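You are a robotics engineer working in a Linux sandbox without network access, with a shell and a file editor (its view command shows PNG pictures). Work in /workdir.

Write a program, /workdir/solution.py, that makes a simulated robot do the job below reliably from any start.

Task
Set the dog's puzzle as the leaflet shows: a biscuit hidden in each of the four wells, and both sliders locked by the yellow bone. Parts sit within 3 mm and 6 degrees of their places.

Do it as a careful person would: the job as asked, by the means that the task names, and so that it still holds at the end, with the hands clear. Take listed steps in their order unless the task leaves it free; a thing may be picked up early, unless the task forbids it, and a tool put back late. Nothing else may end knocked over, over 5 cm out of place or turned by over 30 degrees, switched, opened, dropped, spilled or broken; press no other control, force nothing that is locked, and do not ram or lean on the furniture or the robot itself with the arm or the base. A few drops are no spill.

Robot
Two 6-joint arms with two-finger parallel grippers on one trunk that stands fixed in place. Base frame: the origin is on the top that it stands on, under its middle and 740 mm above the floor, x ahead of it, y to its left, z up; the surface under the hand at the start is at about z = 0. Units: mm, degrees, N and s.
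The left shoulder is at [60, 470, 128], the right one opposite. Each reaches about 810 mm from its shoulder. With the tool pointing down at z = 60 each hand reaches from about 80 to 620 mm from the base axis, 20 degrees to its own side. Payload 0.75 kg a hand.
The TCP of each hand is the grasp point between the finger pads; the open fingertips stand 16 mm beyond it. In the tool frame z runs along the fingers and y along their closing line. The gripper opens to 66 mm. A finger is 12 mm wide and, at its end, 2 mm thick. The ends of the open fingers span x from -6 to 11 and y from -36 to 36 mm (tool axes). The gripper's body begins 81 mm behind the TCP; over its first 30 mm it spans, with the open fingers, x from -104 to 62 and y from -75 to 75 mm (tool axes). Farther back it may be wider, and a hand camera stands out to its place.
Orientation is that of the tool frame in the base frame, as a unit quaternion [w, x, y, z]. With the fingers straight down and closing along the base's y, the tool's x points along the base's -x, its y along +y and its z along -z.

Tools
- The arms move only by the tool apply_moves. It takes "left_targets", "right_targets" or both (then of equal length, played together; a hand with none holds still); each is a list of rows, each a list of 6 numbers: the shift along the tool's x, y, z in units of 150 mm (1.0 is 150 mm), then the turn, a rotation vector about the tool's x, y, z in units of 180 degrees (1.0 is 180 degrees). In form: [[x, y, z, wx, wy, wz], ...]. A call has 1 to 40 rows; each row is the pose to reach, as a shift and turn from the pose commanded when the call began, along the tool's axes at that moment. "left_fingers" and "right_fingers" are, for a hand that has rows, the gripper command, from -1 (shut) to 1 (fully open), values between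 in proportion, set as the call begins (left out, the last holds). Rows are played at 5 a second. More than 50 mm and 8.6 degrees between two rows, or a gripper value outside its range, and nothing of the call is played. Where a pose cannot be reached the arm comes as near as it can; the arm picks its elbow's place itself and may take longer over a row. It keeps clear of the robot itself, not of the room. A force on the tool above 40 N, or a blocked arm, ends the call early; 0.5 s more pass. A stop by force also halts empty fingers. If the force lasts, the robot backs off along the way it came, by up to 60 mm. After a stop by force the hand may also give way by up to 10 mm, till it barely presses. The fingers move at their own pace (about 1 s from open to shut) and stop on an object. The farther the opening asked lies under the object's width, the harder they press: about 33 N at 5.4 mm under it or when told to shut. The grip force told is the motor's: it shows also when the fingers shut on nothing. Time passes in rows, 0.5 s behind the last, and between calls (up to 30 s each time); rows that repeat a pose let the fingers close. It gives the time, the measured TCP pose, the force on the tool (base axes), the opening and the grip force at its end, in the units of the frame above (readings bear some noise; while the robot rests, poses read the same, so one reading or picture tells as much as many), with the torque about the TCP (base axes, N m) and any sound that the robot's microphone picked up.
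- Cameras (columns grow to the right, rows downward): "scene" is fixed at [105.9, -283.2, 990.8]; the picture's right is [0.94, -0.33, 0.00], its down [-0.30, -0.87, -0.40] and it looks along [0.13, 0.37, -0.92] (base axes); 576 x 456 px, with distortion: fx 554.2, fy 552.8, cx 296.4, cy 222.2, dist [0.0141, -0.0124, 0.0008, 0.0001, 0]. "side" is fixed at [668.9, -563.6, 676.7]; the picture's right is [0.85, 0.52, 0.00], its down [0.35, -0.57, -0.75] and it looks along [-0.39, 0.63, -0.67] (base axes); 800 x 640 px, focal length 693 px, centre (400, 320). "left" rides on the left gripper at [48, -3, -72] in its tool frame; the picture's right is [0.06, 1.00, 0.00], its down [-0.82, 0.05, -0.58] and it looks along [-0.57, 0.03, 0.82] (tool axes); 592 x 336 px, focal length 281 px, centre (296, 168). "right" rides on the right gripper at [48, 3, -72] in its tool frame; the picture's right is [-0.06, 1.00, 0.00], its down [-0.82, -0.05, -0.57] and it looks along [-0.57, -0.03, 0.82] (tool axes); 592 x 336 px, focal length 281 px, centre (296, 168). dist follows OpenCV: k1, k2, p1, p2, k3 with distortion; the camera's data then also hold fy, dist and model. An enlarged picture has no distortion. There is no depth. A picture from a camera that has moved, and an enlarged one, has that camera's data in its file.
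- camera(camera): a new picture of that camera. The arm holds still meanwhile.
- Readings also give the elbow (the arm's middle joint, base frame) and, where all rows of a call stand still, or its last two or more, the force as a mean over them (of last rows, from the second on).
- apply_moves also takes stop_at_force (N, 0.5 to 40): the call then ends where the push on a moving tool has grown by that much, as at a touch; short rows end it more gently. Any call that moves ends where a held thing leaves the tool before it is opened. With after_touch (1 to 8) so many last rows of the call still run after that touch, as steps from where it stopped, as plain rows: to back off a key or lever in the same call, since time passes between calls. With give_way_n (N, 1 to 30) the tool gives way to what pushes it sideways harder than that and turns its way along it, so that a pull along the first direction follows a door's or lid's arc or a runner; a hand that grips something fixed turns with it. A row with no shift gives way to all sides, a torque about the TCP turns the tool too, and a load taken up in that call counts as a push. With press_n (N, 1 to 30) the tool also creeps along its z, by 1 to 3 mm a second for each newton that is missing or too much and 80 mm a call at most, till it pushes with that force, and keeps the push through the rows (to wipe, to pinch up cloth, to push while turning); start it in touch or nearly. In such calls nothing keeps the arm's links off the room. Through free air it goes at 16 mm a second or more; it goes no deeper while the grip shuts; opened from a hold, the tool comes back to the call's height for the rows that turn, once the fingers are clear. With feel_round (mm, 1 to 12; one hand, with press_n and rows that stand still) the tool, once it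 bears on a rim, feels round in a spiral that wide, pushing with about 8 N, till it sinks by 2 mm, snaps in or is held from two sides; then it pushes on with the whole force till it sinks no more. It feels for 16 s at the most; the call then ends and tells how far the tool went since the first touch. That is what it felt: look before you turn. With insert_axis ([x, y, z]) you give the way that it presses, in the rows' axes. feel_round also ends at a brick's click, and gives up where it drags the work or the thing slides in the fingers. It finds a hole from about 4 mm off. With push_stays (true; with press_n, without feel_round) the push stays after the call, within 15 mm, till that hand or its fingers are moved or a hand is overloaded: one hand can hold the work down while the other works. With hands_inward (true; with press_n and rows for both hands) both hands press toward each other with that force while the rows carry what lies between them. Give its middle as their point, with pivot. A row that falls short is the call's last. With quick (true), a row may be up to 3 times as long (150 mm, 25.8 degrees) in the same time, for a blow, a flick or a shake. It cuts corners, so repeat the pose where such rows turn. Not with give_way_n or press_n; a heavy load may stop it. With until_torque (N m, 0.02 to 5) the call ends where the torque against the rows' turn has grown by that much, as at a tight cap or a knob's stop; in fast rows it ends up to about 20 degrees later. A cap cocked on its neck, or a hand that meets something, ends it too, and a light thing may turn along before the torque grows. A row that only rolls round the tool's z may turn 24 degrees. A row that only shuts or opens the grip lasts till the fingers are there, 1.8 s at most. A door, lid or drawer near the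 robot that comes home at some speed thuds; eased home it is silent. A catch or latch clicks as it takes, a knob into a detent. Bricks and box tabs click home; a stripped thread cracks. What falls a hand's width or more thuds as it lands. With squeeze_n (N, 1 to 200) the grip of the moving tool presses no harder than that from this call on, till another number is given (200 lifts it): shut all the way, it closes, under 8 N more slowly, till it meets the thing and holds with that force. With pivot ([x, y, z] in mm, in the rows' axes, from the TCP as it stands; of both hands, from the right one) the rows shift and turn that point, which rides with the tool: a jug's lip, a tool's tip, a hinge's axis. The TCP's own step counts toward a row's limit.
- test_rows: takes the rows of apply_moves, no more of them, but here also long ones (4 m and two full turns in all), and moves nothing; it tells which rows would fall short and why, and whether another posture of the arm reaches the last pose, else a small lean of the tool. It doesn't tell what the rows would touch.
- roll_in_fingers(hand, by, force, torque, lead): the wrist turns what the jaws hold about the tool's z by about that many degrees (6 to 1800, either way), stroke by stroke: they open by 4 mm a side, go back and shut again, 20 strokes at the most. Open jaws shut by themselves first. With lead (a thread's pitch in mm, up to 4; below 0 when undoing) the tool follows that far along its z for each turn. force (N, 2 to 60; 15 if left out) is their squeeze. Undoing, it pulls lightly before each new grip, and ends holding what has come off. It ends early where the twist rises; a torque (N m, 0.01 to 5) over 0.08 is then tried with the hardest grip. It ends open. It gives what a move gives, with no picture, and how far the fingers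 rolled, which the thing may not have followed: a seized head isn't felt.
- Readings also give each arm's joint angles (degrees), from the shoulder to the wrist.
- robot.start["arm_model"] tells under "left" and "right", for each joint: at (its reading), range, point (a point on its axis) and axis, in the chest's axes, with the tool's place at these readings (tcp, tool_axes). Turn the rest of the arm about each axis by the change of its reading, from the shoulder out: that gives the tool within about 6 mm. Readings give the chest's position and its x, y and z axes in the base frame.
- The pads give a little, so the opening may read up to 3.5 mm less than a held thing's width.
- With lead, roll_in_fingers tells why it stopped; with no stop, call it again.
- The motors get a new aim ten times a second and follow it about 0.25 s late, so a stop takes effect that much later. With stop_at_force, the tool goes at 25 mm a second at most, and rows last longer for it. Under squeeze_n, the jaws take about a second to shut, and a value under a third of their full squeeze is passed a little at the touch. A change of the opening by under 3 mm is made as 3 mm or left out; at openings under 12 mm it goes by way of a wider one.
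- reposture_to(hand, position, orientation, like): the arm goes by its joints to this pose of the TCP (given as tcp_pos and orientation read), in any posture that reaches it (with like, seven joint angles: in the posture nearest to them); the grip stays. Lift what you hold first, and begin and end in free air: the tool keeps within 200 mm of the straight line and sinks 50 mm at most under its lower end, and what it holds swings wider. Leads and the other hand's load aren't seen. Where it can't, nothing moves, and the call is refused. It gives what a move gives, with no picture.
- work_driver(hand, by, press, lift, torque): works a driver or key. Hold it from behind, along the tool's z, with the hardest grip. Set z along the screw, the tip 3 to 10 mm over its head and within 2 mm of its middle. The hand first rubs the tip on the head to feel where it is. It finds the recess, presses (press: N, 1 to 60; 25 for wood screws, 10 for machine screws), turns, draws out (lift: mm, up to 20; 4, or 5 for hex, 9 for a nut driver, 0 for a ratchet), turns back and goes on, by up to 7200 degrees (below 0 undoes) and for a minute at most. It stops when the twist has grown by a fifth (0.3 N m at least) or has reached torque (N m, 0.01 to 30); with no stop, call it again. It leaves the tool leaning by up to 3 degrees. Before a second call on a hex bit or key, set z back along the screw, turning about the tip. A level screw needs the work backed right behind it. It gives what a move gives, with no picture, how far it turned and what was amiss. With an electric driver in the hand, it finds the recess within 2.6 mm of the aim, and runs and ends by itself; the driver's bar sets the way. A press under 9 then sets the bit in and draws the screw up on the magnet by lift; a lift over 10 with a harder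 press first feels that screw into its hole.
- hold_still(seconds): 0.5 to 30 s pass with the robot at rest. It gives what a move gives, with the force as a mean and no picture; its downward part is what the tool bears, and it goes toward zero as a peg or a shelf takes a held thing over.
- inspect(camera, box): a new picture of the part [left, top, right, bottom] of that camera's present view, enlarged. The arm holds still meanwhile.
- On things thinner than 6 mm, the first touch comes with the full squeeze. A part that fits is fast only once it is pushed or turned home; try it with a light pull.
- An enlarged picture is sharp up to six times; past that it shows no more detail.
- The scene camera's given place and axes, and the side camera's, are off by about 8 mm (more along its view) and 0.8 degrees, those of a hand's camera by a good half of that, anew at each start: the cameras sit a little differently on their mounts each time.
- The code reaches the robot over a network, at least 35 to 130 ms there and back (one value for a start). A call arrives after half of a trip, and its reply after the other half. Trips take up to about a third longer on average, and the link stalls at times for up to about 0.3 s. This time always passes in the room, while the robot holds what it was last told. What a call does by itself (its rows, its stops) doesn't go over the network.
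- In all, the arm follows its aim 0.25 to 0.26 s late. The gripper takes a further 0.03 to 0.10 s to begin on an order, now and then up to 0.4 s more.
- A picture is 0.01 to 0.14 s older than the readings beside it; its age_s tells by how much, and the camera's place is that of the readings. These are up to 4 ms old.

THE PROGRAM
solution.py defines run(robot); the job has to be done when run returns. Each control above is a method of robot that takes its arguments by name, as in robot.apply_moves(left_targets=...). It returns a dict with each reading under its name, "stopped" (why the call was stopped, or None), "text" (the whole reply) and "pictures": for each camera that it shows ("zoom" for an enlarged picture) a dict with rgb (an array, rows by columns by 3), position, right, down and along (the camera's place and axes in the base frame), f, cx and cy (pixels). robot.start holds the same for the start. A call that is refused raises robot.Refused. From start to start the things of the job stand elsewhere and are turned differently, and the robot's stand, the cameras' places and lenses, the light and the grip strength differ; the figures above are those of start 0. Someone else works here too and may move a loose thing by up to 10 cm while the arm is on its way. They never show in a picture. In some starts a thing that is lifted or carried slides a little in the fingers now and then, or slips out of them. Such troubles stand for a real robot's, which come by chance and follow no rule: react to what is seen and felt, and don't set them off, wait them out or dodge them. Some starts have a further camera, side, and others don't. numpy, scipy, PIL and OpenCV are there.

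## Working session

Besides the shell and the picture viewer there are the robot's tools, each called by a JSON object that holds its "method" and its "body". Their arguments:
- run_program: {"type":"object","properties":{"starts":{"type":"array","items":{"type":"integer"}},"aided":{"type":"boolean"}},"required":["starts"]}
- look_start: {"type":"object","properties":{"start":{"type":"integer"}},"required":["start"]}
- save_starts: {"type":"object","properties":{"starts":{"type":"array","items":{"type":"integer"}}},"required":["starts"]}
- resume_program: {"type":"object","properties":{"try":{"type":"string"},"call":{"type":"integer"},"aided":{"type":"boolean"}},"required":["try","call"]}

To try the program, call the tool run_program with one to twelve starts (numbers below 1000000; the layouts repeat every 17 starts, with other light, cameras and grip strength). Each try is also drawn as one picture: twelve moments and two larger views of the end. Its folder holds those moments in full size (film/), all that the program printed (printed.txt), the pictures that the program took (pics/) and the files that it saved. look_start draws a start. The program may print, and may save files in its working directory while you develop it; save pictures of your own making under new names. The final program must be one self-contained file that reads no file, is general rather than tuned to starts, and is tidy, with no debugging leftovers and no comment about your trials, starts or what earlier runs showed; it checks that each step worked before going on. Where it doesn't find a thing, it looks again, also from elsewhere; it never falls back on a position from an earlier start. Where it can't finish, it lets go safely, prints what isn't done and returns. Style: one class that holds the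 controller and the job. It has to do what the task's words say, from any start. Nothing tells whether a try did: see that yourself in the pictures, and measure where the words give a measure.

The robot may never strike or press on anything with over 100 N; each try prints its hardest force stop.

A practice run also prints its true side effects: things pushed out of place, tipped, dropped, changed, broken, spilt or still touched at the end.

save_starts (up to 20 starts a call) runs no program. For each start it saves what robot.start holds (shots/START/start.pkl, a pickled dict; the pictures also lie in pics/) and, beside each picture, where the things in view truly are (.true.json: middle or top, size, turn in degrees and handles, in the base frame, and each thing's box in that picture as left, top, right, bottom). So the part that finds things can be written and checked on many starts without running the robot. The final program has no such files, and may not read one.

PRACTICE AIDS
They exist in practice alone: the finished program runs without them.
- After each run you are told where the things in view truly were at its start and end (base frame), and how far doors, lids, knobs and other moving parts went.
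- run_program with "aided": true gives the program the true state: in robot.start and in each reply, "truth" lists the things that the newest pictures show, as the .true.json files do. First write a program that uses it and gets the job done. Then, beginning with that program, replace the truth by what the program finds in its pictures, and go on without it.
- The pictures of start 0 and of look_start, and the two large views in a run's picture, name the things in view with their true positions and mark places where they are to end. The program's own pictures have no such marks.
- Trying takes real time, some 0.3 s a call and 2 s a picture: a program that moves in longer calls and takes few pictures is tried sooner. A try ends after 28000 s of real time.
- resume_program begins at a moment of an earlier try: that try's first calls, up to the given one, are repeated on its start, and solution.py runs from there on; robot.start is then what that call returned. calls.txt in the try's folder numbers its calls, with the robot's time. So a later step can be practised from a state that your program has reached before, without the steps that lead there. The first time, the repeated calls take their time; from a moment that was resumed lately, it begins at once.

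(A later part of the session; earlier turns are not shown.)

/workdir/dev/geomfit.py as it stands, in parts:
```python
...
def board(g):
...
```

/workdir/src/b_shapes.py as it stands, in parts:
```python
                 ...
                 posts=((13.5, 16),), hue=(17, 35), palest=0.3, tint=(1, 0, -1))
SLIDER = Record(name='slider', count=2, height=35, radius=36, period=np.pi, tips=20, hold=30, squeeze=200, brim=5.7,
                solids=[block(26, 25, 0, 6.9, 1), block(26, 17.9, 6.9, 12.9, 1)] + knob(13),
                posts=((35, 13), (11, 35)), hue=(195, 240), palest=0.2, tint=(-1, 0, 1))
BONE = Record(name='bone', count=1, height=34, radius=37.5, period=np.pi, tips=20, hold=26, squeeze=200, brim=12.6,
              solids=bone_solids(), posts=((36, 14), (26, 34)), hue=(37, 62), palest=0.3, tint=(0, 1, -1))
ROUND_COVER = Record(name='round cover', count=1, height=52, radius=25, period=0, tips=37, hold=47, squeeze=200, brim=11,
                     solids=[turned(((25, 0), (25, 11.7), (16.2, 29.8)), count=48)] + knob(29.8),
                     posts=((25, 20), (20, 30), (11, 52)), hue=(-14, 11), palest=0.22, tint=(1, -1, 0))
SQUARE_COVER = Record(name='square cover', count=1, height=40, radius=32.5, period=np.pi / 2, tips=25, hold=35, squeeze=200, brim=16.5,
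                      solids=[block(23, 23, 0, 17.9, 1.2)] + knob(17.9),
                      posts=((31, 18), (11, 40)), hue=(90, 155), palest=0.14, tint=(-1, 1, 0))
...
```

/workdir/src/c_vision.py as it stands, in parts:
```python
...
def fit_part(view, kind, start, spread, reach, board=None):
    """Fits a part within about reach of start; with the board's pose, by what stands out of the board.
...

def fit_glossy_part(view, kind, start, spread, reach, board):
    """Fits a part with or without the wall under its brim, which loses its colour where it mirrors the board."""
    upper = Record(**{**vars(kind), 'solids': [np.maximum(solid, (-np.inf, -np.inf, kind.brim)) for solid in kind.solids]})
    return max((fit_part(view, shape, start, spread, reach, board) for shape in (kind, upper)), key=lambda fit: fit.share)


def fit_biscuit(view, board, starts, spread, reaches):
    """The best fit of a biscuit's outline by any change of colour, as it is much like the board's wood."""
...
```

```bash
cd /workdir && sed -n 260,500p src/f_job.py; cat dev/debug.py dev/exp_drop.py
```

```text
            joints = joints_for(arm, tool)
            lean = np.pi - tilt(tool)
            return (not within_reach(arm, tool, joints)) + stretch(arm, tool) + 0.05 * lean - 0.2 * way @ first

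        way = min(ways, key=ease)
        self.align(arm, slanted(way, -ASIDE, rim + 8), 1.0, 3)
        stages = [(-ASIDE, 6.5, 1), (2.5, 5.5, 1), (2.0, 3, 1), (1.0, 0, 0)]
        if kind is SLIDER or kind is BONE:
            stages = [(-ASIDE, 11.5, 1), (np.array([2.5, -ASIDE, 0]), 10.5, 1), (np.array([1.5, -ASIDE, 0]), 6.5, 1)] + stages[1:]
        for shift, height, share in stages:
            self.glide(arm, self.holding(arm, slanted(way, shift, height, share)), 4, -3 * Z)
            self.trace(arm, goal, 'stage', way)
        at = self.check_load(arm)
        self.trace(arm, goal, 'seen', way)
        return at

    def trace(self, arm, goal, tag, way):
        pass

    def sighted(self, view, place, frame):
        """The pose, in the board's frame, of a part that lies flat at about frame; None if the view shows none."""
        kind = place.kind
        view = self.singled_out(view, kind, self.board @ frame, place.part)
        if kind is BISCUIT:
            fit = fit_biscuit_in_well(view, self.board, frame)
            self.trace2(kind, frame, fit, inverse(self.board) @ fit.pose)
            return inverse(self.board) @ fit.pose if fit.share > 0.72 and fit.count >= 10 else None
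        spread, starts = spread_of(0.7, 0.3, 0.3, 1 if kind.period else 0.1), [frame]
        if kind is SLIDER:
            spread[0], starts = 3.7, [blend(place.entry, place.rest, step / 11) for step in range(-1, 12)]
        fit = max((fit_part(view, kind, self.board @ start, spread, 2.5, self.board) for start in starts),
                  key=lambda fit: (fit.hug + fit.share) * min(fit.count, 30))
        at, miss = inverse(self.board) @ fit.pose, difference(self.board @ frame, fit.pose)
        self.trace2(kind, frame, fit, at)
        sunk = fit.afloat < 12 or kind is SLIDER and abs(at[0, 3]) > 5
        shown = max(fit.hug, fit.share) > 0.65 and fit.count >= 20
        return at if shown and sunk and abs(miss[1]) < 2.2 and abs(miss[2]) < 1.5 else None

    def trace2(self, kind, frame, fit, at):
        pass

    def inspect(self, arm, place, frame):
        """Makes sure that a part lies in the board at about frame, looking from other sides if need be."""
        place.part = Part(place.kind, frame)
        self.rise(arm, CRUISE)
        self.set_fingers(arm, FULL_OPENING)
        point = transform(self.board, frame[:3, 3] + Z * place.kind.height / 2)
        self.travel(arm, self.lookout(arm, arm.tool, point), 20)
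        for arm, view in chain([(arm, self.look(arm))], self.views_of(point, (0, 60))):
            at = self.sighted(view, place, frame) if self.track_board(arm, view) else None
            if at is not None:
                place.part.pose = at
                return
        place.part = None
        raise RuntimeError(f'the {place.name} does not lie in its place')

    def centre(self, place):
        """Draws a biscuit toward the middle of its well with the tips of the shut fingers."""
        frame, way = place.part.pose, (place.rest - place.part.pose)[:3, 3]
        arm, grip = self.plan_touch(BISCUIT, [raised(place.rest, BISCUIT.height - BISCUIT.tips)], None)
        tool = self.board @ place.rest @ grip
        corner = np.array([2.7 + 5 * np.clip(-8 * tool[2, 0], -1, 1), 0, FINGERTIP])

        def touching(height):
            point = transform(self.board, frame[:3, 3] - 0.7 * way + Z * (BISCUIT.height + height))
            return pose(point - transform(tool, corner)) @ tool

        self.approach_board(arm, touching(0))
        self.travel(arm, touching(24), 14)
        self.settle(arm, touching(22), 2, 4)
        self.glide(arm, touching(4), 6)
        self.settle(arm, touching(4), 1.5, 2)
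        self.glide(arm, touching(-1), 3, -2 * Z)
        lead = arm.lead.copy()
        self.settle(arm, pose(self.board[:3, :3] @ way - 0.7 * Z) @ arm.tool, 0.8, 2.5)
        arm.lead = lead
        self.glide(arm, raised(arm.tool, 22), 6)
        self.inspect(arm, place, place.rest)

    def approach_board(self, arm, tool):
        """Takes a fresh look at the board from over a pose of the tool, then shuts the fingers."""
        self.set_fingers(arm, FULL_OPENING)
        self.travel(arm, self.lookout(arm, tool, transform(tool, FINGERTIP * Z)))
        if not self.track_board(arm, self.look(arm)):
            raise RuntimeError('the board is out of sight')
        self.set_fingers(arm, 0)

    def push(self, place):
        """Pushes a slider along the channel to its end, by its knob, with shut fingers."""
        slider, way = place.part, np.sign(place.rest[0, 3])
        start, end = (pose((x, CHANNEL_Y, FLOOR)) for x in (slider.pose[0, 3] - 27 * way, place.rest[0, 3] - 15 * way))
        arm, grip = self.plan_touch(SLIDER, [start, end], slider, 2 * np.sin(2 * YAWS[:, None]) ** 2)
        self.approach_board(arm, self.board @ start @ grip)
        self.travel(arm, self.board @ raised(start, 26) @ grip, 14)
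        self.settle(arm, self.board @ raised(start, 24) @ grip, 2, 4)
        self.glide(arm, self.board @ start @ grip, 7)
        self.settle(arm, self.board @ start @ grip, 2.5, 2.5)
        for share in (0.45, 1):
            before, stop = self.board, blend(start, end, share)
            self.glide(arm, self.board @ stop @ grip, 6)
            self.track_board(arm, self.look(arm), search=False)
            if np.linalg.norm(difference(before, self.board)[:2]) > 6:
                break
        else:
            self.settle(arm, self.board @ end @ grip, 1.8, 4)
        self.glide(arm, pose(self.board[:3, :3] @ (-5 * way, 0, 12)) @ arm.tool, 7)
        self.inspect(arm, place, place.rest)
        if not done(place):
            raise RuntimeError(f'the {place.name} has stopped short')

    def bring(self, places):
        """Takes a loose part to one of some places of its kind, or at least nearer."""
        kind = places[0].kind
        plan = self.plan(kind, places)
        arm, place = plan.arm, plan.place
        self.pick(plan)
        if place is None:
            self.set_down(arm, plan.spot)
            return
        goal = self.carry(arm, place.entry)
        if kind is BISCUIT:
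            self.lower_biscuit(arm, goal)
        else:
            self.insert(arm, goal)
        self.let_go(arm, 7 if kind is BISCUIT else 12)
        self.inspect(arm, place, place.rest if kind is BISCUIT else place.entry)

    # ------------------------------------------------------------ the job

    def take_step(self, place):
        kind = place.kind
        if place.part:
            place.nudges += 1
            if kind is SLIDER:
                self.push(place)
            else:
                self.centre(place)
        elif self.missing(kind):
            self.survey()
            if self.missing(kind):
                self.search(kind)
        else:
            self.bring([other for other in self.undone() if other.kind is BISCUIT and not other.part] or [place])

    def review(self):
        """Looks once more at the parts that can be lifted out; one that no view shows in its place is not done."""
        doubtful = [place for place in self.places if place.kind not in (BISCUIT, SLIDER)]
        while doubtful:
            place = doubtful[0]
            for arm, view in self.views_of(transform(self.board, place.rest[:3, 3]), (0, 60, -60)):
                if self.track_board(arm, view):
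                    doubtful = [other for other in doubtful if self.sighted(view, other, other.rest) is None]
                if place not in doubtful:
                    break
            else:
                place.part = None
                raise RuntimeError(f'the {place.name} does not lie in its place')

    def free_hands(self):
        """After a setback: stands any load on the table, opens the fingers and lifts them clear."""
        for arm in self.arms:
            if arm.held:
                self.set_fingers(arm, 0, arm.held.kind.squeeze)
                arm.held = arm.held if arm.opening > arm.held.span - 6 else None
            if not arm.held and not arm.parked:
                self.set_fingers(arm, min(arm.opening + 8, FULL_OPENING))
            self.rise(arm, CRUISE)
            if arm.halted:
                self.restate_aim(arm)
            if arm.held:
                spots = self.spots([arm], arm.held.kind)
                self.set_down(arm, spots[self.setbacks % len(spots)])
                self.rise(arm, CRUISE)

    def attempt(self, step, *arguments):
        """Runs a step from free hands; tells whether it went through."""
        try:
            if self.shaken:
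                self.free_hands()
            self.shaken = False
            step(*arguments)
        except Exception as setback:
            print(f'Setback: {setback}')
            self.setbacks += PATIENCE // 2 if isinstance(setback, LookupError) else 1
            self.shaken = True
        return not self.shaken

    def run(self):
        while self.setbacks < PATIENCE and not self.attempt(self.prepare):
            pass
        most = 0
        while self.setbacks < PATIENCE:
            undone = self.undone()
            if len(self.places) - len(undone) > most:
                most, self.setbacks = len(self.places) - len(undone), 0
            if undone:
                self.attempt(self.take_step, undone[0])
            elif self.attempt(self.review):
                break
        for arm in self.arms * 3:
            if not arm.parked:
                self.attempt(self.park, arm)
        undone = ', '.join(place.name for place in self.undone())
        print(f'Not done: {undone}.' if undone else 'The puzzle is set.')


def done(place):
    """Whether a place has its part; a biscuit that won't be drawn to the middle of its well is left as it lies."""
    if place.part is None:
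        return False
    if place.kind is SLIDER:
        return abs(place.part.pose[0, 3]) > SLIDER_X - 1
    return place.kind is not BISCUIT or place.nudges >= 5 or np.linalg.norm((place.part.pose - place.rest)[:2, 3]) < 2


def convincing(fit, share):
    """Whether a part's fit lies on enough edges, or else covers the part's colour closely."""
    return fit.share >= share and max(fit.match, fit.hug) > 0.7 or fit.share > 0.35 and fit.match > 0.86


def standing(part):
    """Whether a loose part stands upright on the table."""
    return tilt(part.pose) < 4 * DEG and part.pose[2, 3] < 12


def grip_pose(kind, yaw, lean):
    """The tool's pose in the frame of a part that it takes."""
    return pointing_down(Z * kind.hold, yaw, lean) @ pose((-1.7, 0, kind.hold - kind.tips - FINGERTIP))


def paired(arm, part, pick, place, put):
    """The best grip for taking a part and putting it down, turned in any way that suits the place."""
    shifts = range(0, len(YAWS), round(part.kind.period / YAWS[1]) if place and part.kind.period else 1)
    costs = np.array([pick + np.roll(put, -shift, axis=0) for shift in shifts])
    _, i, j = np.unravel_index(costs.argmin(), costs.shape)
    return Record(arm=arm, part=part, place=place, yaw=YAWS[i], lean=LEANS[j], cost=costs.min())


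def run(robot):
    PuzzleSetter(robot).run()
import pickle, traceback, time, functools
_LOG=[]; _CALLS=[0]; _T=[0]; _TRUTH=[None]
def _f(v,n=1): return '['+' '.join(f'{x:.{n}f}' for x in np.ravel(v))+']'
def _show(d): return _f(np.r_[d[:3],d[3:]/DEG])
def _say(*a):
    _TXT.append(f'{_CALLS[0]:4d} {_T[0]:6.1f} '+' '.join(str(x) for x in a))
_TXT=[]
class _Proxy:
    def __init__(s,r): s._r=r; s.start=r.start; s.Refused=r.Refused; _TRUTH[0]=r.start.get('truth')
    def __getattr__(s,n):
        def call(**k):
            _CALLS[0]+=1; r=getattr(s._r,n)(**k); _T[0]=r.get('t',_T[0])
            if r.get('pictures') and r.get('truth'): _TRUTH[0]=r['truth']
            if 'out of reach' in r.get('text',''): _say('NOTE SHORT',[v for q,v in r.items() if 'out of reach' in q])
            if r.get('stopped'): _say('STOPPED',r['stopped'],'|',r['text'][:600].replace('\n',' / '))
            return r
        return call
def _wrap(name,after=None,before=None):
    old=getattr(PuzzleSetter,name)
    def new(s,*a,**k):
        if before: before(s,*a,**k)
        try: r=old(s,*a,**k)
        except Exception as e:
            if not hasattr(e,'said'): e.said=1; _say('SETBACK in',name,':',e,'' if type(e) in (RuntimeError,LookupError) else traceback.format_exc()[-700:].replace('\n','/'))
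            raise
        if after: after(s,r,*a,**k)
        return r
    setattr(PuzzleSetter,name,new)
def _trace(s,arm,goal,tag,way=None):
    at=s.load_on_board(arm); _say('   ',tag,'at',_f(at[:3,3]-goal[:3,3]),'rot',_f(rotation_vector(at[:3,:3]@goal[:3,:3].T)/DEG),'way',None if way is None else _f(way),'lead',_f((arm.aim-arm.joints)/DEG))
PuzzleSetter.trace=_trace
def _keep(s,view,arm):
    _LOG.append(dict(call=_CALLS[0],side=arm.side,frame=view.frame,tool=arm.tool,opening=arm.opening,table=arm.table,board=s.board,held=arm.held and (arm.held.kind.name,arm.held.grip),placed=[(p.kind.name,p.pose) for p in s.placed],loose=[(p.kind.name,p.pose) for p in s.loose]))
_wrap('look',_keep)
_wrap('plan',lambda s,p,*a:_say('PLAN',p.part.kind.name,p.arm.side,_f(p.part.pose[:2,3],0),'->',_f((p.place.rest if p.place else p.spot)[:2,3],0),'RELAY'*(p.place is None),'yaw %.0f lean %.0f cost %.1f'%(p.yaw/DEG,p.lean/DEG,p.cost)))
_wrap('pick',lambda s,r,p:_say('  picked span',p.arm.opening,'grip err',_show(difference(inverse(grip_pose(p.part.kind,p.yaw,p.lean)),p.arm.held.grip))))
_S=[0]
_wrap('settle',lambda s,r,arm,tool,flat,h,point=FINGERTIP*Z:_say('    settle',r,_CALLS[0]-_S[0],'calls miss',_f(transform(arm.tool,point)-transform(tool,point)),_f(rotation_vector(arm.tool[:3,:3]@tool[:3,:3].T)/DEG)),lambda *a,**k:_S.__setitem__(0,_CALLS[0]))
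_wrap('glide',lambda s,r,arm,tool,pace=25,force=None:force is None and _say('      glide',pace,'miss',_f(transform(arm.tool,FINGERTIP*Z)-transform(tool,FINGERTIP*Z)),'stretch %.2f'%stretch(arm,tool)))
_G=[0]
_wrap('check_grip',lambda s,r,arm,view:arm.held and _say('    grip change',_show(difference(_G[0],arm.held.grip)),arm.opening),lambda s,arm,view:_G.__setitem__(0,arm.held.grip))
_B=[0]
_wrap('track_board',lambda s,r,*a,**k:_say('    board',r,_show(difference(_B[0],s.board))),lambda s,*a,**k:_B.__setitem__(0,levelled(s.board)))
_wrap('calibrate',lambda s,r:[_say('CAL',a.side,_f(a.errors[:6]/DEG),_show(a.errors[6:])) for a in s.arms])
_wrap('survey',lambda s,r,**k:_say('SURVEY board',s.board is not None and _f([*s.board[:2,3],heading(s.board)/DEG]),'leaflet',s.leaflet and _f([*s.leaflet.pose[:2,3],heading(s.leaflet.pose)/DEG,s.leaflet.score]),[p.kind.name[:2]+_f(p.pose[:2,3],0) for p in s.loose]))
_wrap('travel',lambda s,r,arm,tool,pace=36:_say('      travel',pace,'miss',_f(transform(arm.tool,FINGERTIP*Z)-transform(tool,FINGERTIP*Z)),'low %.0f stretch %.2f'%(s.lowest(arm,arm.tool),stretch(arm,tool))))
def _true_on_board(kind,frame):
    T=_TRUTH[0] or []
    T=T['things'] if isinstance(T,dict) else T
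    b=[t for t in T if 'board' in t['name']]
    if not b: return None
    B=pose((*b[0]['centre'][:2],0),Z*b[0]['yaw']*DEG)
    c=[(transform(inverse(B),t['centre'])-frame[:3,3]-Z*t['size'][2]/2,t) for t in T if kind.name.split()[0] in t['name']]
    if not c: return None
    d,t=min(c,key=lambda e:np.linalg.norm(e[0])); return _f(d)+' tilt %s yaw %.0f'%(t['tilt'],wrapped((t['yaw']-b[0]['yaw'])*DEG,kind.period or 0.01)/DEG)
PuzzleSetter.trace2=lambda s,kind,frame,fit,at:_say('  INSPECT',kind.name,'share %.2f n %d hug %.2f afloat %d'%(fit.share,fit.count,getattr(fit,'hug',0),getattr(fit,'afloat',0)),_show(difference(frame,at)),'true',_true_on_board(kind,frame))
for _n in ('take_step','free_hands','align','insert','bring','carry','push','inspect','set_down','lower_biscuit','centre','review','search','prepare'):
    if hasattr(PuzzleSetter,_n): _wrap(_n)
_wrap('centre',lambda s,r,place:_say('NOTE centred to',_f((place.part.pose-place.rest)[:2,3])),lambda s,place:_say('NOTE centre from',_f((place.part.pose-place.rest)[:2,3])))
_wrap('search',None,lambda s,kind:_say('NOTE search',kind.name))
_wrap('review',None,lambda s:_say('REVIEW'))
_fm=fit_mount
def fit_mount(view,opening):
    f=_fm(view,opening); _say('NOTE'*int(f.share<.85),'mount share %.2f'%f.share); return f
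_cal=calibrated
def calibrated(arms,sightings,board):
    _say('  sighting',sightings[-1][0].side,'share %.2f n %d'%(sightings[-1][2].share,sightings[-1][2].count)); return _cal(arms,sightings,board)
_fp=fit_part
def fit_part(view,kind,start,spread,reach,board=None):
    f=_fp(view,kind,start,spread,reach,board)
    if spread[0]<30 and spread[0]!=8 and spread[2]!=0.3: _say('      fit',kind.name,'share %.2f n %d match %.2f seen %.2f'%(f.share,f.count,f.match,f.seen),_show(difference(start,f.pose)))
    return f
_fbi=fit_biscuit
def fit_biscuit(view,board,starts,spread,reaches):
    f=_fbi(view,board,starts,spread,reaches); _say('      fitbis',len(starts),'share %.2f n %d'%(f.share,f.count)); return f
_fs=find_stray
def find_stray(view,kind,board):
    f=_fs(view,kind,board); _say('NOTE stray',kind.name,f and (_f(f.pose[:3,3]),'tilt %.0f share %.2f match %.2f hug %.2f'%(tilt(f.pose)/DEG,f.share,f.match,f.hug)),'true',_true_on_board(kind,inverse(board)@f.pose) if f else ''); return f
_fb=fit_board
def fit_board(view,start,spread,reaches):
    f=_fb(view,start,spread,reaches)
    if spread[0]<30: _say('      boardfit share %.2f n %d'%(f.share,f.count),_show(np.sqrt(np.diag(f.doubt))))
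    return f
_run=run
def run(robot):
    t=time.process_time()
    proxy=_Proxy(robot)
    try: _run(proxy)
    except Exception: print(traceback.format_exc()[-1500:])
    if _TRUTH[0]:
        proxy.camera(camera='scene')
        want=[(SLIDER,(-SLIDER_X,CHANNEL_Y)),(SLIDER,(SLIDER_X,CHANNEL_Y)),(BONE,(0,CHANNEL_Y)),(ROUND_COVER,ROUND_AT),(SQUARE_COVER,SQUARE_AT)]
        _say('BISC',' | '.join(str(_true_on_board(BISCUIT,pose((*a,9)))) for a in WELLS))
        _say('FINAL',' | '.join(k.name[:2]+str(_true_on_board(k,pose((*a,FLOOR)))) for k,a in want))
    _say('END cpu %.0f'%(time.process_time()-t)); print(_TXT[-1])
    open('trace.txt','w').write('\n'.join(_TXT)+'\n'); pickle.dump(_LOG,open('looks.pkl','wb'))
_wrap('restate_aim',lambda s,r,arm:_say('NOTE restated; lead',_f((arm.aim-arm.joints)/DEG),'moved',_show(difference(_G[0],arm.tool))),lambda s,arm:_G.__setitem__(0,arm.tool))
_rng=np.random.default_rng(int(time.time()*1000)%100000)
_dropped=set()
_carry=PuzzleSetter.carry
def _carry2(self,arm,entry):
    goal=_carry(self,arm,entry); kind=arm.held.kind
    if kind.name not in _dropped and kind.name in DROP:
        _dropped.add(kind.name)
        share=_rng.uniform(0,1)
        over=raised(goal,_rng.uniform(25,70)); over[:2,3]+=_rng.normal(0,1,2)*(12 if share<.5 else 45)
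        tool=drawn_in(arm,self.holding(arm,over)); self.travel(arm,tool)
        _say('NOTE DROP',kind.name,_f(over[:3,3]))
        self.set_fingers(arm,arm.held.span+14); self.set_fingers(arm,0)
        self.check_grip(arm,self.look(arm))
    return goal
PuzzleSetter.carry=_carry2
DROP=('biscuit','slider','bone','round cover','square cover')
```

```bash
cd /workdir && cp -r src src_v5 && cat dev/t_grip2.py dev/lib.py dev/summ.py dev/ov.py && diff src_v4/f_job.py src/f_job.py | head -120; ls runs | tail -30
```

```text
from t_grip import *
class R: start=pickle.load(open(glob.glob('/workdir/shots/*/start.pkl')[0],'rb'))
def one(run):
    L,m=load(run); rows=[]; s=PuzzleSetter(R); arm=s.arms[0]; last=None
    T=open(f'/workdir/runs/{run}/trace.txt').read().splitlines()
    seen={int(t.split()[0]) for t in T if 'seen at' in t}
    for _,c,g0,touched in cases(run):
        l=L[c]; k=KIND[l['held'][0]]
        if last is None or last is not g0: arm.held=Record(kind=k,grip=g0,span=l['opening']); last=g0
        v,im=view_at(l); s.board=l['board']; arm.tool=l['tool']; arm.opening=l['opening']
        s.loose=[Part(KIND[n],p) for n,p in l['loose']]; s.places=[Place(KIND[n],'',p,p,Part(KIND[n],p),0) for n,p in l['placed']]
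        before=arm.held.grip
        try: s.check_grip(arm,v); ok=True
        except RuntimeError: ok=False
        at=None
        if c in seen:
            s.track_board(arm,v,search=False); at=inverse(s.board)@arm.tool@arm.held.grip
            goal=min([(0,CHANNEL_Y),ROUND_AT,SQUARE_AT],key=lambda p:np.linalg.norm(at[:2,3]-p)); at=np.r_[at[:3,3]-(*goal,FLOOR),tilt(at)/DEG]
        rows.append([k.name,run,c,ok,touched,inpad(k,before,arm.held.grip),at,[t[t.index('seen'):t.index('way')] for t in T if 'seen at' in t and int(t.split()[0])==c]])
    return rows
if __name__=='__main__':
    rows=sum(Pool(2).map(one,RUNS),[])
    np.set_printoptions(precision=1)
    for k in KINDS[1:]:
        r=[x for x in rows if x[0]==k.name]; A=np.array([x[6] for x in r if x[6] is not None]); print(k.name,len(r),'seen median',np.median(A,0),'90%',np.percentile(abs(A),90,axis=0))
        for x in r:
            if not x[3] or abs(x[5][:3]).max()>1.6 or abs(x[5][3:]).max()>2.5 or x[6] is not None and (abs(x[6][1:3]).max()>2.2 or x[6][3]>3): print('  ',x[1][1:],x[2],'ok' if x[3] else 'BAD','touched'*x[4],x[5],x[6] if x[6] is not None else '',*x[7])
import sys,pickle,glob,json,time
sys.path.insert(0,'/workdir')
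import build
open('/workdir/dev/built.py','w').write(build.source())
from built import *
from PIL import Image
np.set_printoptions(precision=2,suppress=True,linewidth=200,sign=' ',floatmode='fixed')
def dots(im,pix,col=(255,0,0),r=14):
    for p in pix:
        if abs(p).max()<3000: cv2.circle(im,(int(p[0]*16),int(p[1]*16)),r,col,-1,cv2.LINE_AA,4)
    return im
def sheet(ims,cols=3,out='/workdir/pics/m.png',scale=1):
    h=max(i.shape[0] for i in ims); w=max(i.shape[1] for i in ims)
    W=Image.new('RGB',(w*cols,h*((len(ims)+cols-1)//cols)))
    for j,i in enumerate(ims): W.paste(Image.fromarray(i),((j%cols)*w,(j//cols)*h))
    if scale!=1: W=W.resize((int(W.width*scale),int(W.height*scale)),Image.LANCZOS)
    W.save(out)
def show(d): return np.r_[d[:3],d[3:]/DEG]
def truth(i):
    T={}
    for f in glob.glob(f'/workdir/shots/{i}/pics/*.true.json'):
        for t in json.load(open(f))['things']: T[t['name'],tuple(t['centre'])]=t
    return list(T.values())
import sys,glob,re
for d in sorted(glob.glob(f'/workdir/runs/{sys.argv[1]}_start*'),key=lambda d:int(d.split('start')[-1])):
    if len(sys.argv)>2 and d.split('start')[-1] not in sys.argv[2:]: continue
    L=open(d+'/trace.txt').read().splitlines(); print('==',d.split('/')[-1],L[-1])
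    for l in L:
        keep=any(k in l for k in ('SETBACK','STOPPED','FINAL','RELAY','NOTE'))
        if 'grip change' in l:
            v=[float(x) for x in re.search(r'\[(.*)\]',l).group(1).split()]
            keep=max(map(abs,v[:3]))>1.8 or max(map(abs,v[3:]))>3
        if 'PLAN' in l: cur=l.split('PLAN')[1][:28]
        if keep: print(l[:260],'<'+cur+'>' if 'FINAL' not in l and 'cur' in dir() else '')
from lib import *
KIND={k.name:k for k in KINDS}
def load(run):
    d=f'/workdir/runs/{run}'; L=pickle.load(open(d+'/looks.pkl','rb'))
    files=sorted(glob.glob(d+'/pics/*_left.png')+glob.glob(d+'/pics/*_right.png'))
    out={}
    calls=[l.split() for l in open(d+'/calls.txt')]
    allp=sorted(f for f in glob.glob(d+'/pics/*.png') if not f.split('/')[-1].startswith('000'))
    cams=[int(c[0]) for c in calls if c[-1]=='camera']
    m=dict(zip(cams,allp))
    for l in L:
        l['file']=m[l['call']]; out[l['call']]=l
    return out,m
def pic_of(f):
    j=json.load(open(f[:-4]+'.json')); j['rgb']=np.array(Image.open(f).convert('RGB')); return j
def view_at(l):
    j=pic_of(l['file']); v=view_of(j,l['table'],l['frame']); v.hidden=silhouette(v,l['tool'],[finger_solid(l['opening'],s) for s in (1,-1)]); return v,j['rgb']
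def draw(l):
    v,im=view_at(l); im=im.copy()
    if l['board'] is not None: dots(im,project(v,l['board'],BOARD_EDGES[in_sight(v,l['board'],BOARD_EDGES[:,:3]),:3]),(255,0,255),10)
    things=[(n,p,(0,255,255)) for n,p in l['loose']]+[(n,l['board']@p,(0,0,0)) for n,p in l['placed']]
    if l['held']: things.append((l['held'][0],l['tool']@l['held'][1],(255,255,255)))
    for n,p,c in things:
        if transform(inverse(v.frame),p[:3,3])[2]>30: dots(im,solid_outline(v,p,KIND[n].solids)[1],c,11)
    cv2.putText(im,str(l['call']),(5,20),0,0.6,(255,0,0),2)
    return im
if __name__=='__main__':
    ims=[]
    for a in sys.argv[1:]:
        if 'start' in a: L,m=load(a)
        else: ims.append(draw(L[int(a)]))
    sheet(ims,3,scale=0.85 if len(ims)>2 else 1)
12,13c12,15
<         return ((max(0, stretch(arm, tool) - 0.8) / 0.06) ** 2 + (max(0, abs(joints[5]) - 120 * DEG) / (20 * DEG)) ** 2
<                 + (joints[3] / (40 * DEG)) ** 2 + (max(0, 8 - room) / 4) ** 2)
---
>         from_body = (post_distance(transform(tool, OPEN_HAND[:, :3]), self.body) - OPEN_HAND[:, 3]).min()
>         excess = [(stretch(arm, tool) - 0.8) / 0.06, (abs(joints[5]) - 120 * DEG) / (20 * DEG),
>                   abs(joints[3]) / (40 * DEG), (8 - room) / 4, (32 - from_body) / 5]
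>         return np.square(np.maximum(excess, 0)).sum()
60c62
<         room = np.minimum(post_distance(points, np.array(posts)), board_distance(points, self.board))
---
>         room = np.minimum(post_distance(points, posts), board_distance(points, self.board))
68c70
<     def best_turn(self, arm, frame, period):
---
>     def best_turn(self, arm, frame, period, grip):
71c73
<         costs = [self.strain(arm, frame @ turn @ inverse(arm.held.grip), arm.held.span + 8) for turn in turns]
---
>         costs = [self.strain(arm, frame @ turn @ inverse(grip), arm.held.span + 8) for turn in turns]
138c140
<         arm.held = Record(kind=kind, grip=inverse(arm.tool) @ part.pose, span=arm.opening, view=view)
---
>         arm.held = Record(kind=kind, grip=inverse(arm.tool) @ part.pose, meant=inverse(grip), span=arm.opening, view=view)
154,156c156,160
<             fit = fit_part(view, held.kind, frame, spread_of(0.5, 0.5, 0.7, 0.7 * turn), 1, self.board)
<             if fit.share < 0.7:
<                 fit = fit_part(view, held.kind, frame, spread_of(4, 4, 8, 8 * turn), 7, self.board)
---
>             fit = fit_glossy_part(view, held.kind, frame, spread_of(0.5, 0.5, 0.7, 0.7 * turn), 1, self.board)
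>             for reach in (2.5, 7):
>                 if fit.share < 0.8:
>                     wider = fit_glossy_part(view, held.kind, frame, spread_of(4, 4, 8, 8 * turn), reach, self.board)
>                     fit = wider if wider.share > fit.share + 0.08 else fit
182,184c186,188
<         """Stands the load on the table."""
<         spot = spot @ self.best_turn(arm, spot, 0)
<         self.travel(arm, raised(spot, CRUISE) @ inverse(arm.held.grip), 28)
---
>         """Lowers the load till it touches the table; one that has turned in the fingers rights itself there."""
>         tool = spot @ self.best_turn(arm, spot, 0, arm.held.meant) @ inverse(arm.held.meant)
>         self.travel(arm, raised(tool, CRUISE), 28)
187,188c191,193
<         self.glide(arm, raised(spot, 12) @ inverse(arm.held.grip), 12)
<         self.glide(arm, spot @ inverse(arm.held.grip), 4, -2 * Z)
---
>         tool = raised(tool, -self.lowest(arm, tool))
>         self.glide(arm, raised(tool, 12), 12)
>         self.glide(arm, tool, 4, -2 * Z)
195c200
<             goal = entry @ self.best_turn(arm, self.board @ entry, arm.held.kind.period)
---
>             goal = entry @ self.best_turn(arm, self.board @ entry, arm.held.kind.period, arm.held.grip)
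229c234,248
<         """Sets the load into its recess: lower edge first, slid against the wall, then laid flat."""
---
>         """Sets the load into its recess; a side that stays up on the rim goes in first the next time."""
>         held, high = arm.held, 0 * Z
>         for _ in range(4):
>             at = self.slip_in(arm, goal, high)
>             if at[2, 3] < FLOOR + 3.5 and tilt(at) < 4 * DEG:
>                 return
>             high = -unit(at[:3, 2] * (1, 1, 0))
>             self.rise(arm, RAIL_TOP + 15)
>             if np.linalg.norm(difference(held.meant, held.grip)[3:]) > 18 * DEG or \
>                     self.strain(arm, self.holding(arm, goal), held.span + 8) == np.inf:
>                 break
>         raise RuntimeError(f'the {held.kind.name} does not go in')
> 
>     def slip_in(self, arm, goal, first):
>         """Puts in a low corner of the load, slides it to the walls and lays the load flat; gives where it then is."""
231,232c250
<         ways = {SLIDER.name: [Y, -Y], ROUND_COVER.name: [rotation(Z * yaw) @ X for yaw in YAWS[::3]]}.get(
<             kind.name, list(grid((1, -1), (1, -1), (0,))))
---
>         ways = turned(((1, 0),), count=8) if kind is ROUND_COVER else grid((1, -1), (1, -1), (0,))
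243c261,262
<             return (not within_reach(arm, tool, joints)) + stretch(arm, tool) + 0.05 * tilt(tool @ pose(turn=X * np.pi))
---
>             lean = np.pi - tilt(tool)
>             return (not within_reach(arm, tool, joints)) + stretch(arm, tool) + 0.05 * lean - 0.2 * way @ first
248c267
<         if kind is BONE:
---
>         if kind is SLIDER or kind is BONE:
255c274
<         return abs(at[2, 3] - FLOOR) < 3.5 and tilt(at) < 4 * DEG
---
>         return at
364,369c383
<             for _ in range(3):
<                 if self.insert(arm, goal):
<                     break
<                 self.rise(arm, RAIL_TOP + 15)
<             else:
<                 raise RuntimeError(f'the {kind.name} does not go in')
---
>             self.insert(arm, goal)
019_start2
019_start3
019_start4
019_start5
020_start39
020_start40
020_start41
020_start42
020_start43
020_start44
020_start45
020_start46
020_start47
020_start48
020_start49
020_start50
021_start45
022_start45
023_start43
023_start45
023_start51
023_start52
023_start53
023_start54
023_start55
023_start56
023_start57
023_start58
023_start59
023_start60
```

```bash
cd /workdir && cat dev/t_grip.py && python3 - <<'E'
import re
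p='/workdir/src/b_shapes.py'; s=open(p).read()
s=s.replace(", brim=5.7,",",").replace(", brim=12.6,",",").replace(", brim=11,",",").replace(", brim=16.5,",",")
open(p,'w').write(s)
p='/workdir/src/c_vision.py'; s=open(p).read()
old=s[s.index("def fit_glossy_part"):s.index("def fit_biscuit(")]
new='''def fit_held_part(view, kind, start, spread, reach, board):
    """Fits a part over the board; the square cover also without its wall, which pales where it mirrors the board."""
    shapes = [kind]
    if kind is SQUARE_COVER:
        shapes.append(Record(**{**vars(kind), 'solids': [np.maximum(solid, (-99, -99, 16.5)) for solid in kind.solids]}))
    return max((fit_part(view, shape, start, spread, reach, board) for shape in shapes), key=lambda fit: fit.share)


'''
s=s.replace(old,new); open(p,'w').write(s)
p='/workdir/src/f_job.py'; s=open(p).read()
s=s.replace("fit_glossy_part","fit_held_part"); open(p,'w').write(s)
E
cd dev && time python3 t_grip2.py
```

```text
from ov import *
from multiprocessing import Pool
def cases(run):
    L,m=load(run); out=[]; first=None; touched=False
    for line in open(f'/workdir/runs/{run}/trace.txt'):
        c=int(line.split()[0])
        if 'picked' in line: first=None; touched=False
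        if 'stage at' in line: touched=True
        if 'grip change' in line and L[c]['held'][0]!='biscuit':
            if first is None: first=L[c]['held'][1]
            out.append((run,c,first,touched))
    return out
def inpad(kind,g0,g):
    pad=pose(transform(g0,Z*kind.hold))
    return show(difference(pose(),inverse(pad)@g@inverse(g0)@pad))
RUNS=[r.split('/')[-1] for n in ('016','020','023') for r in sorted(glob.glob(f'/workdir/runs/{n}_*'))]
def one(run):
    L,m=load(run); rows=[]
    for _,c,g0,touched in cases(run):
        l=L[c]; k=KIND[l['held'][0]]
        if touched: continue
        v,im=view_at(l); fr=l['tool']@g0; turn=1 if k.period else .01
        f=fit_part(v,k,fr,spread_of(.5,.5,.7,.7*turn),1,l['board'])
        row=[k.name,run,c,f.share,inpad(k,g0,inverse(l['tool'])@f.pose)]
        if k is SQUARE_COVER:
            k2=Record(**{**vars(k),'solids':[block(23,23,15.5,17.9,1.2)]+knob(17.9)})
            f=fit_edges(v,colour_contrast(v,k),lambda F:solid_outline(v,F,k2.solids),fr,spread_of(.5,.5,.7,.7),(3,2.5,2,2),.03,grown(robot_pixels(v),3))
            row+=[f.share,inpad(k,g0,inverse(l['tool'])@f.pose)]
        rows.append(row)
    return rows
if __name__=='__main__':
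    rows=sum(Pool(8).map(one,RUNS),[])
    for k in KINDS[1:]:
        r=[x for x in rows if x[0]==k.name]
        print(k.name,len(r),'share',np.percentile([x[3] for x in r],[0,2,10,50]),'mean',np.mean([x[4] for x in r],0),'sd',np.std([x[4] for x in r],0))
        if k is SQUARE_COVER: print('  slab share',np.percentile([x[5] for x in r],[0,2,10,50]),'mean',np.mean([x[6] for x in r],0),'sd',np.std([x[6] for x in r],0))
        for x in r:
            if x[3]<.72 or len(x)>5 and x[5]<.72: print('   ',x[1:3],'%.2f'%x[3],x[4],*(['%.2f'%x[5],x[6]] if len(x)>5 else []))
slider 288 seen median [ 1.1  0.2 -0.1  0.7] 90% [ 3.5  1.7  2.2  4.1]
   16_start28 233 ok touched [ 0.2 -0.2 -2.3 -1.3 -0.2 -0.0] [-0.2  0.0  2.2  1.7] seen at [-0.2 0.0 2.2] rot [-1.6 -0.1 0.0] 
   16_start29 231 ok touched [-0.8  0.1 -0.1  0.4  0.0  0.3] [ 1.9  2.4  1.6  0.4] seen at [1.9 2.4 1.6] rot [0.4 0.2 -0.6] 
   16_start30 255 ok  [-0.5 -1.8  0.3 -2.9 -0.5  0.2] 
   16_start31 257 ok  [ 1.2  0.3 -1.8 -0.1 -2.6 -0.0] 
   16_start32 197 ok touched [-1.4 -0.5 -0.8 -4.3  2.7  0.2] [-0.7  0.3  0.8  4.7] seen at [-0.7 0.3 0.7] rot [-2.8 -4.0 0.0] 
   16_start34 231 ok touched [-1.6 -0.0  1.9  0.8  0.2 -0.2] [ 1.2  1.0 -1.4  0.7] seen at [1.2 1.0 -1.5] rot [0.2 -0.7 -0.2] 
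   16_start35 200 ok touched [ 2.2 -0.3 -1.0 -0.6 -3.7 -0.0] [ 0.2  0.6  0.9  4.1] seen at [0.1 0.3 -0.0] rot [0.8 -0.5 -0.3] 
   16_start35 240 ok  [-0.1  1.9  0.4  3.0 -1.5  0.3] 
   16_start35 247 ok touched [-1.8 -1.9  1.7 -2.7  0.1  0.1] [ 1.4  2.1 -1.0  2.9] seen at [-0.5 1.5 0.4] rot [0.7 0.5 0.2] 
   16_start37 184 ok touched [-0.3  1.0 -0.9  2.9  0.0  0.1] [ 2.2 -0.1  0.2  3.6] seen at [2.0 -0.3 -0.4] rot [0.8 -0.6 0.0] 
   16_start38 244 ok  [-0.6  0.2  0.3  3.8  1.0  0.2] 
   16_start38 252 ok touched [ 0.3 -0.0 -0.6 -2.2 -5.0  0.0] [ 1.7  1.0  0.6  3.9] seen at [1.9 0.2 0.0] rot [0.0 -0.2 -0.5] 
   20_start39 244 ok touched [ 2.2 -0.3 -2.6 -1.3 -2.3  0.5] [ 3.7  0.2  0.7  2.1] seen at [1.9 0.4 -0.7] rot [0.3 -0.7 0.2] 
   20_start42 169 ok touched [-0.6 -0.2 -2.7  0.1  2.1  0.1] [-0.4 -0.0  1.7  2.3] seen at [-0.1 -0.1 -0.9] rot [0.0 -0.1 -0.0] 
   20_start42 212 ok  [ 1.8  2.6 -1.6  2.4 -1.6 -1.1] 
   20_start43 269 ok touched [-0.4  0.3 -1.1 -0.9 11.1  0.8] [  5.2   7.3   7.4  12.3] seen at [5.2 7.2 7.4] rot [10.3 -6.8 -0.3] 
   20_start43 279 ok touched [-0.7 -0.0 -0.3 -0.5 12.0  1.1] [  5.7   7.3   7.4  13.4] seen at [5.7 7.4 7.4] rot [11.4 -7.1 -0.6] 
   20_start43 289 ok touched [-1.2  0.2 -0.0 -0.2 11.7  0.7] [  4.9   5.2   6.9  12.9] seen at [5.0 4.8 6.5] rot [10.8 -7.7 -0.0] 
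   20_start48 250 ok touched [ 2.2 -0.2 -3.1  1.5  1.0  0.7] [-3.2 -0.3  2.2  1.7] seen at [-3.2 -0.3 2.2] rot [-1.3 1.1 -1.0] 
   23_start45 245 ok touched [ 0.6 -0.3 -2.2 -1.7  0.2  0.2] [ 2.3 -0.6  1.8  1.9] seen at [1.6 -0.0 -0.5] rot [-0.4 -0.1 -0.8] 
   23_start51 191 ok touched [ 0.6 -1.2 -1.8 -6.0 -1.4  1.4] [-2.5 -0.0  2.3  6.1] seen at [-1.7 -0.5 0.6] rot [-0.1 0.4 -0.3] 
   23_start52 228 ok touched [ 2.5 -0.1 -1.1 -1.4 -0.5 -0.2] [-2.3 -0.1  2.7  1.2] seen at [-2.1 0.1 2.0] rot [0.1 -0.7 -0.5] 
   23_start52 267 ok  [-1.5  0.7  1.9  0.5  0.2  0.1] 
   23_start56 260 ok touched [ 1.1 -0.8 -2.5 -0.7 -0.3  0.2] [ 4.4  0.4  2.0  0.5] seen at [4.8 0.3 2.1] rot [0.1 0.2 0.3] 
   23_start57 279 ok touched [ 0.7  0.1 -1.4 -3.2 -4.2  1.2] [ 2.8 -0.6  3.5  5.6] seen at [2.8 -0.6 3.4] rot [-5.2 -1.8 0.3] 
   23_start59 208 ok touched [ 1.1  0.7 -2.0  0.6  0.5 -0.4] [-2.5 -0.7  2.6  0.9] seen at [-2.5 -0.7 2.4] rot [1.0 -0.4 0.5] 
   23_start59 265 ok touched [ 2.3 -0.9 -2.7  0.8 -0.8 -0.1] [-4.7 -0.0  2.0  1.0] seen at [-4.7 -0.0 2.0] rot [-1.0 0.0 0.4] 
   23_start60 259 ok touched [-3.4  0.3  3.1 -2.3  5.4 -2.0] [ 2.4 -2.5 -0.8  6.3] seen at [2.4 -2.5 -0.8] rot [4.6 -4.3 2.7] 
   23_start60 264 ok touched [ 3.7  0.7 -4.5  4.9 -6.1  2.4] 
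   23_start60 280 ok touched [-1.3 -1.1  1.8 -2.6 -2.1  0.2] [ 4.5 -1.6 -0.8  2.4] seen at [4.5 -1.6 -0.8] rot [-2.0 -1.4 1.0] 
bone 132 seen median [-0.0  0.0  0.3  0.6] 90% [ 1.1  1.3  1.6  1.6]
   16_start30 299 ok  [-2.1 -0.0  4.2  0.6  4.3  0.5] 
   16_start31 305 ok  [-0.5  0.1 -0.4 -0.7  3.1  0.4] 
   16_start34 278 ok  [ 1.4  0.1  6.0  0.9 -0.3 -0.8] 
   20_start40 305 ok  [-0.9  0.4  1.6  0.2  1.4  0.3] 
   20_start44 291 ok touched [-0.0 -0.1 -0.1 -0.2  2.6  0.1] [ 0.2  0.0  1.0  2.5] seen at [0.2 0.0 1.0] rot [2.5 0.2 0.3] 
   23_start55 412 ok touched [-0.2  0.0 -1.2  0.7  5.8  0.2] [ 0.5  1.2  1.7  5.2] seen at [1.4 -0.3 -1.0] rot [-0.4 -0.3 -0.0] 
round cover 139 seen median [ 0.0  0.0  0.9  0.8] 90% [ 1.4  1.3  1.9  2.5]
   16_start36 357 ok touched [ 1.4 -0.1 -2.2  0.8 -3.2 -0.0] [-0.2  0.8  2.2  3.9] seen at [0.6 1.4 0.8] rot [-0.5 0.6 -0.2] 
   23_start45 334 ok  [ 0.6 -0.1 -1.2  3.1 -1.0 -1.1] 
   23_start45 344 ok touched [ 0.6  0.0 -1.7 -2.1 -3.3  0.5] [ 1.2 -0.3  2.2  3.9] seen at [2.4 0.4 1.2] rot [-0.7 -0.5 -0.3] 
   23_start53 442 ok touched [ 0.7  0.1 -0.7 -0.1 -4.4 -0.1] [ 0.3  1.2  1.7  4.5] seen at [1.2 2.8 0.7] rot [-0.5 0.4 0.3] 
   23_start58 346 ok touched [-0.4 -0.1  0.5  0.6  0.3  0.0] [-1.2  0.3  2.4  1.3] seen at [-1.2 0.3 2.4] rot [-1.1 0.7 0.2] 
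   23_start59 346 ok touched [ 0.3  0.1 -0.7 -0.3 -2.5  0.1] [ 0.1 -1.5  1.2  2.8] seen at [0.0 -2.6 1.0] rot [0.6 0.6 0.1] 
square cover 181 seen median [ 0.7 -0.2  0.6  1.0] 90% [ 2.1  3.5  5.6  6.5]
   16_start28 344 ok touched [-0.8 -0.1  0.0  0.6 -0.6 -0.3] [-1.0 -1.7  0.8  4.2] seen at [1.0 1.5 0.2] rot [3.4 -0.8 0.1] 
   16_start30 376 ok touched [-0.3 -1.2 -2.5  1.4  4.7  0.9] [ 5.5  4.6  8.1  5.1] seen at [5.5 4.6 8.1] rot [1.9 -4.7 -1.4] 
   16_start34 354 ok touched [-0.7  0.3 -0.5 -0.3 -4.2 -0.6] [-0.9 -0.7  3.0  3.9] seen at [3.6 3.4 0.0] rot [3.1 -3.4 3.0] 
   16_start34 366 ok touched [ 0.9 -0.5 -1.2 -1.2 -6.4  0.0] [-0.2  0.3  2.5  5.5] seen at [2.5 3.4 -1.2] rot [2.5 -0.5 0.8] 
   20_start39 397 ok touched [ 0.3  0.0 -0.0  0.3  0.4 -0.2] [ 0.8  1.2 -2.2  3.4] seen at [2.6 1.4 -3.6] rot [-0.5 0.0 0.7] 
   20_start42 356 ok touched [-0.3  0.1 -0.9 -0.0  0.4 -0.4] [-1.5  2.4 -0.3  0.8] seen at [-1.4 2.4 -0.3] rot [-0.2 0.7 0.5] 
   20_start47 399 ok touched [-0.4  0.3 -1.0  0.6 -9.5  0.9] [-2.6  0.4  2.6  8.5] seen at [-2.6 0.4 2.6] rot [1.0 8.5 -0.7] 
   23_start52 397 ok touched [-0.1 -0.1 -0.7  4.4 -5.2 -1.6] [-0.1 -0.6  3.3  7.6] seen at [5.4 7.0 -3.3] rot [-7.0 1.1 3.4] 
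   23_start52 418 ok touched [ 0.3  0.1 -0.0  0.1  0.8  0.1] [ -8.6 -10.4   8.5   2.6] seen at [-2.0 -2.6 1.8] rot [-0.0 0.9 -0.4] 
   23_start52 460 ok  [ 0.8 -0.1 -0.9  2.5  2.8 -0.2] 
   23_start52 480 ok touched [ 0.0  0.2 -0.4 -0.1 -0.3  0.5] [ 1.5 -1.2  5.4 13.4] seen at [0.2 1.4 4.2] rot [-0.5 -0.0 -0.3] 
   23_start52 493 ok touched [-0.1 -0.0 -0.0 -0.3 -0.9  0.0] [ 0.9 -1.1  5.0 12.5] seen at [-0.5 1.3 4.0] rot [-0.2 -0.1 0.2] 
   23_start52 505 ok touched [-0.0  0.2 -0.1 -0.2 -1.0  0.1] [ 1.6 -1.0  4.2 11.2] seen at [0.3 1.0 3.2] rot [0.4 -0.0 0.2] 
   23_start53 476 ok touched [ 0.3  0.0 -0.3 -0.4  0.2  0.2] [ 4.5  6.0  7.8  3.2] seen at [2.3 1.8 4.4] rot [-0.2 -0.4 -0.1] 
   23_start53 488 ok touched [-0.0 -0.0 -0.0  0.4  0.1 -0.1] [ 0.8  6.2  6.4  3.9] seen at [-1.5 1.9 2.9] rot [0.6 0.4 -0.2] 
   23_start53 544 ok touched [-0.2  0.1 -0.5  0.6  6.0  0.6] [ 0.8  6.5  5.8  5.1] seen at [0.8 6.5 5.8] rot [5.0 -0.7 -0.6] 
real	0m14.608s
user	0m28.379s
sys	0m0.357s
```

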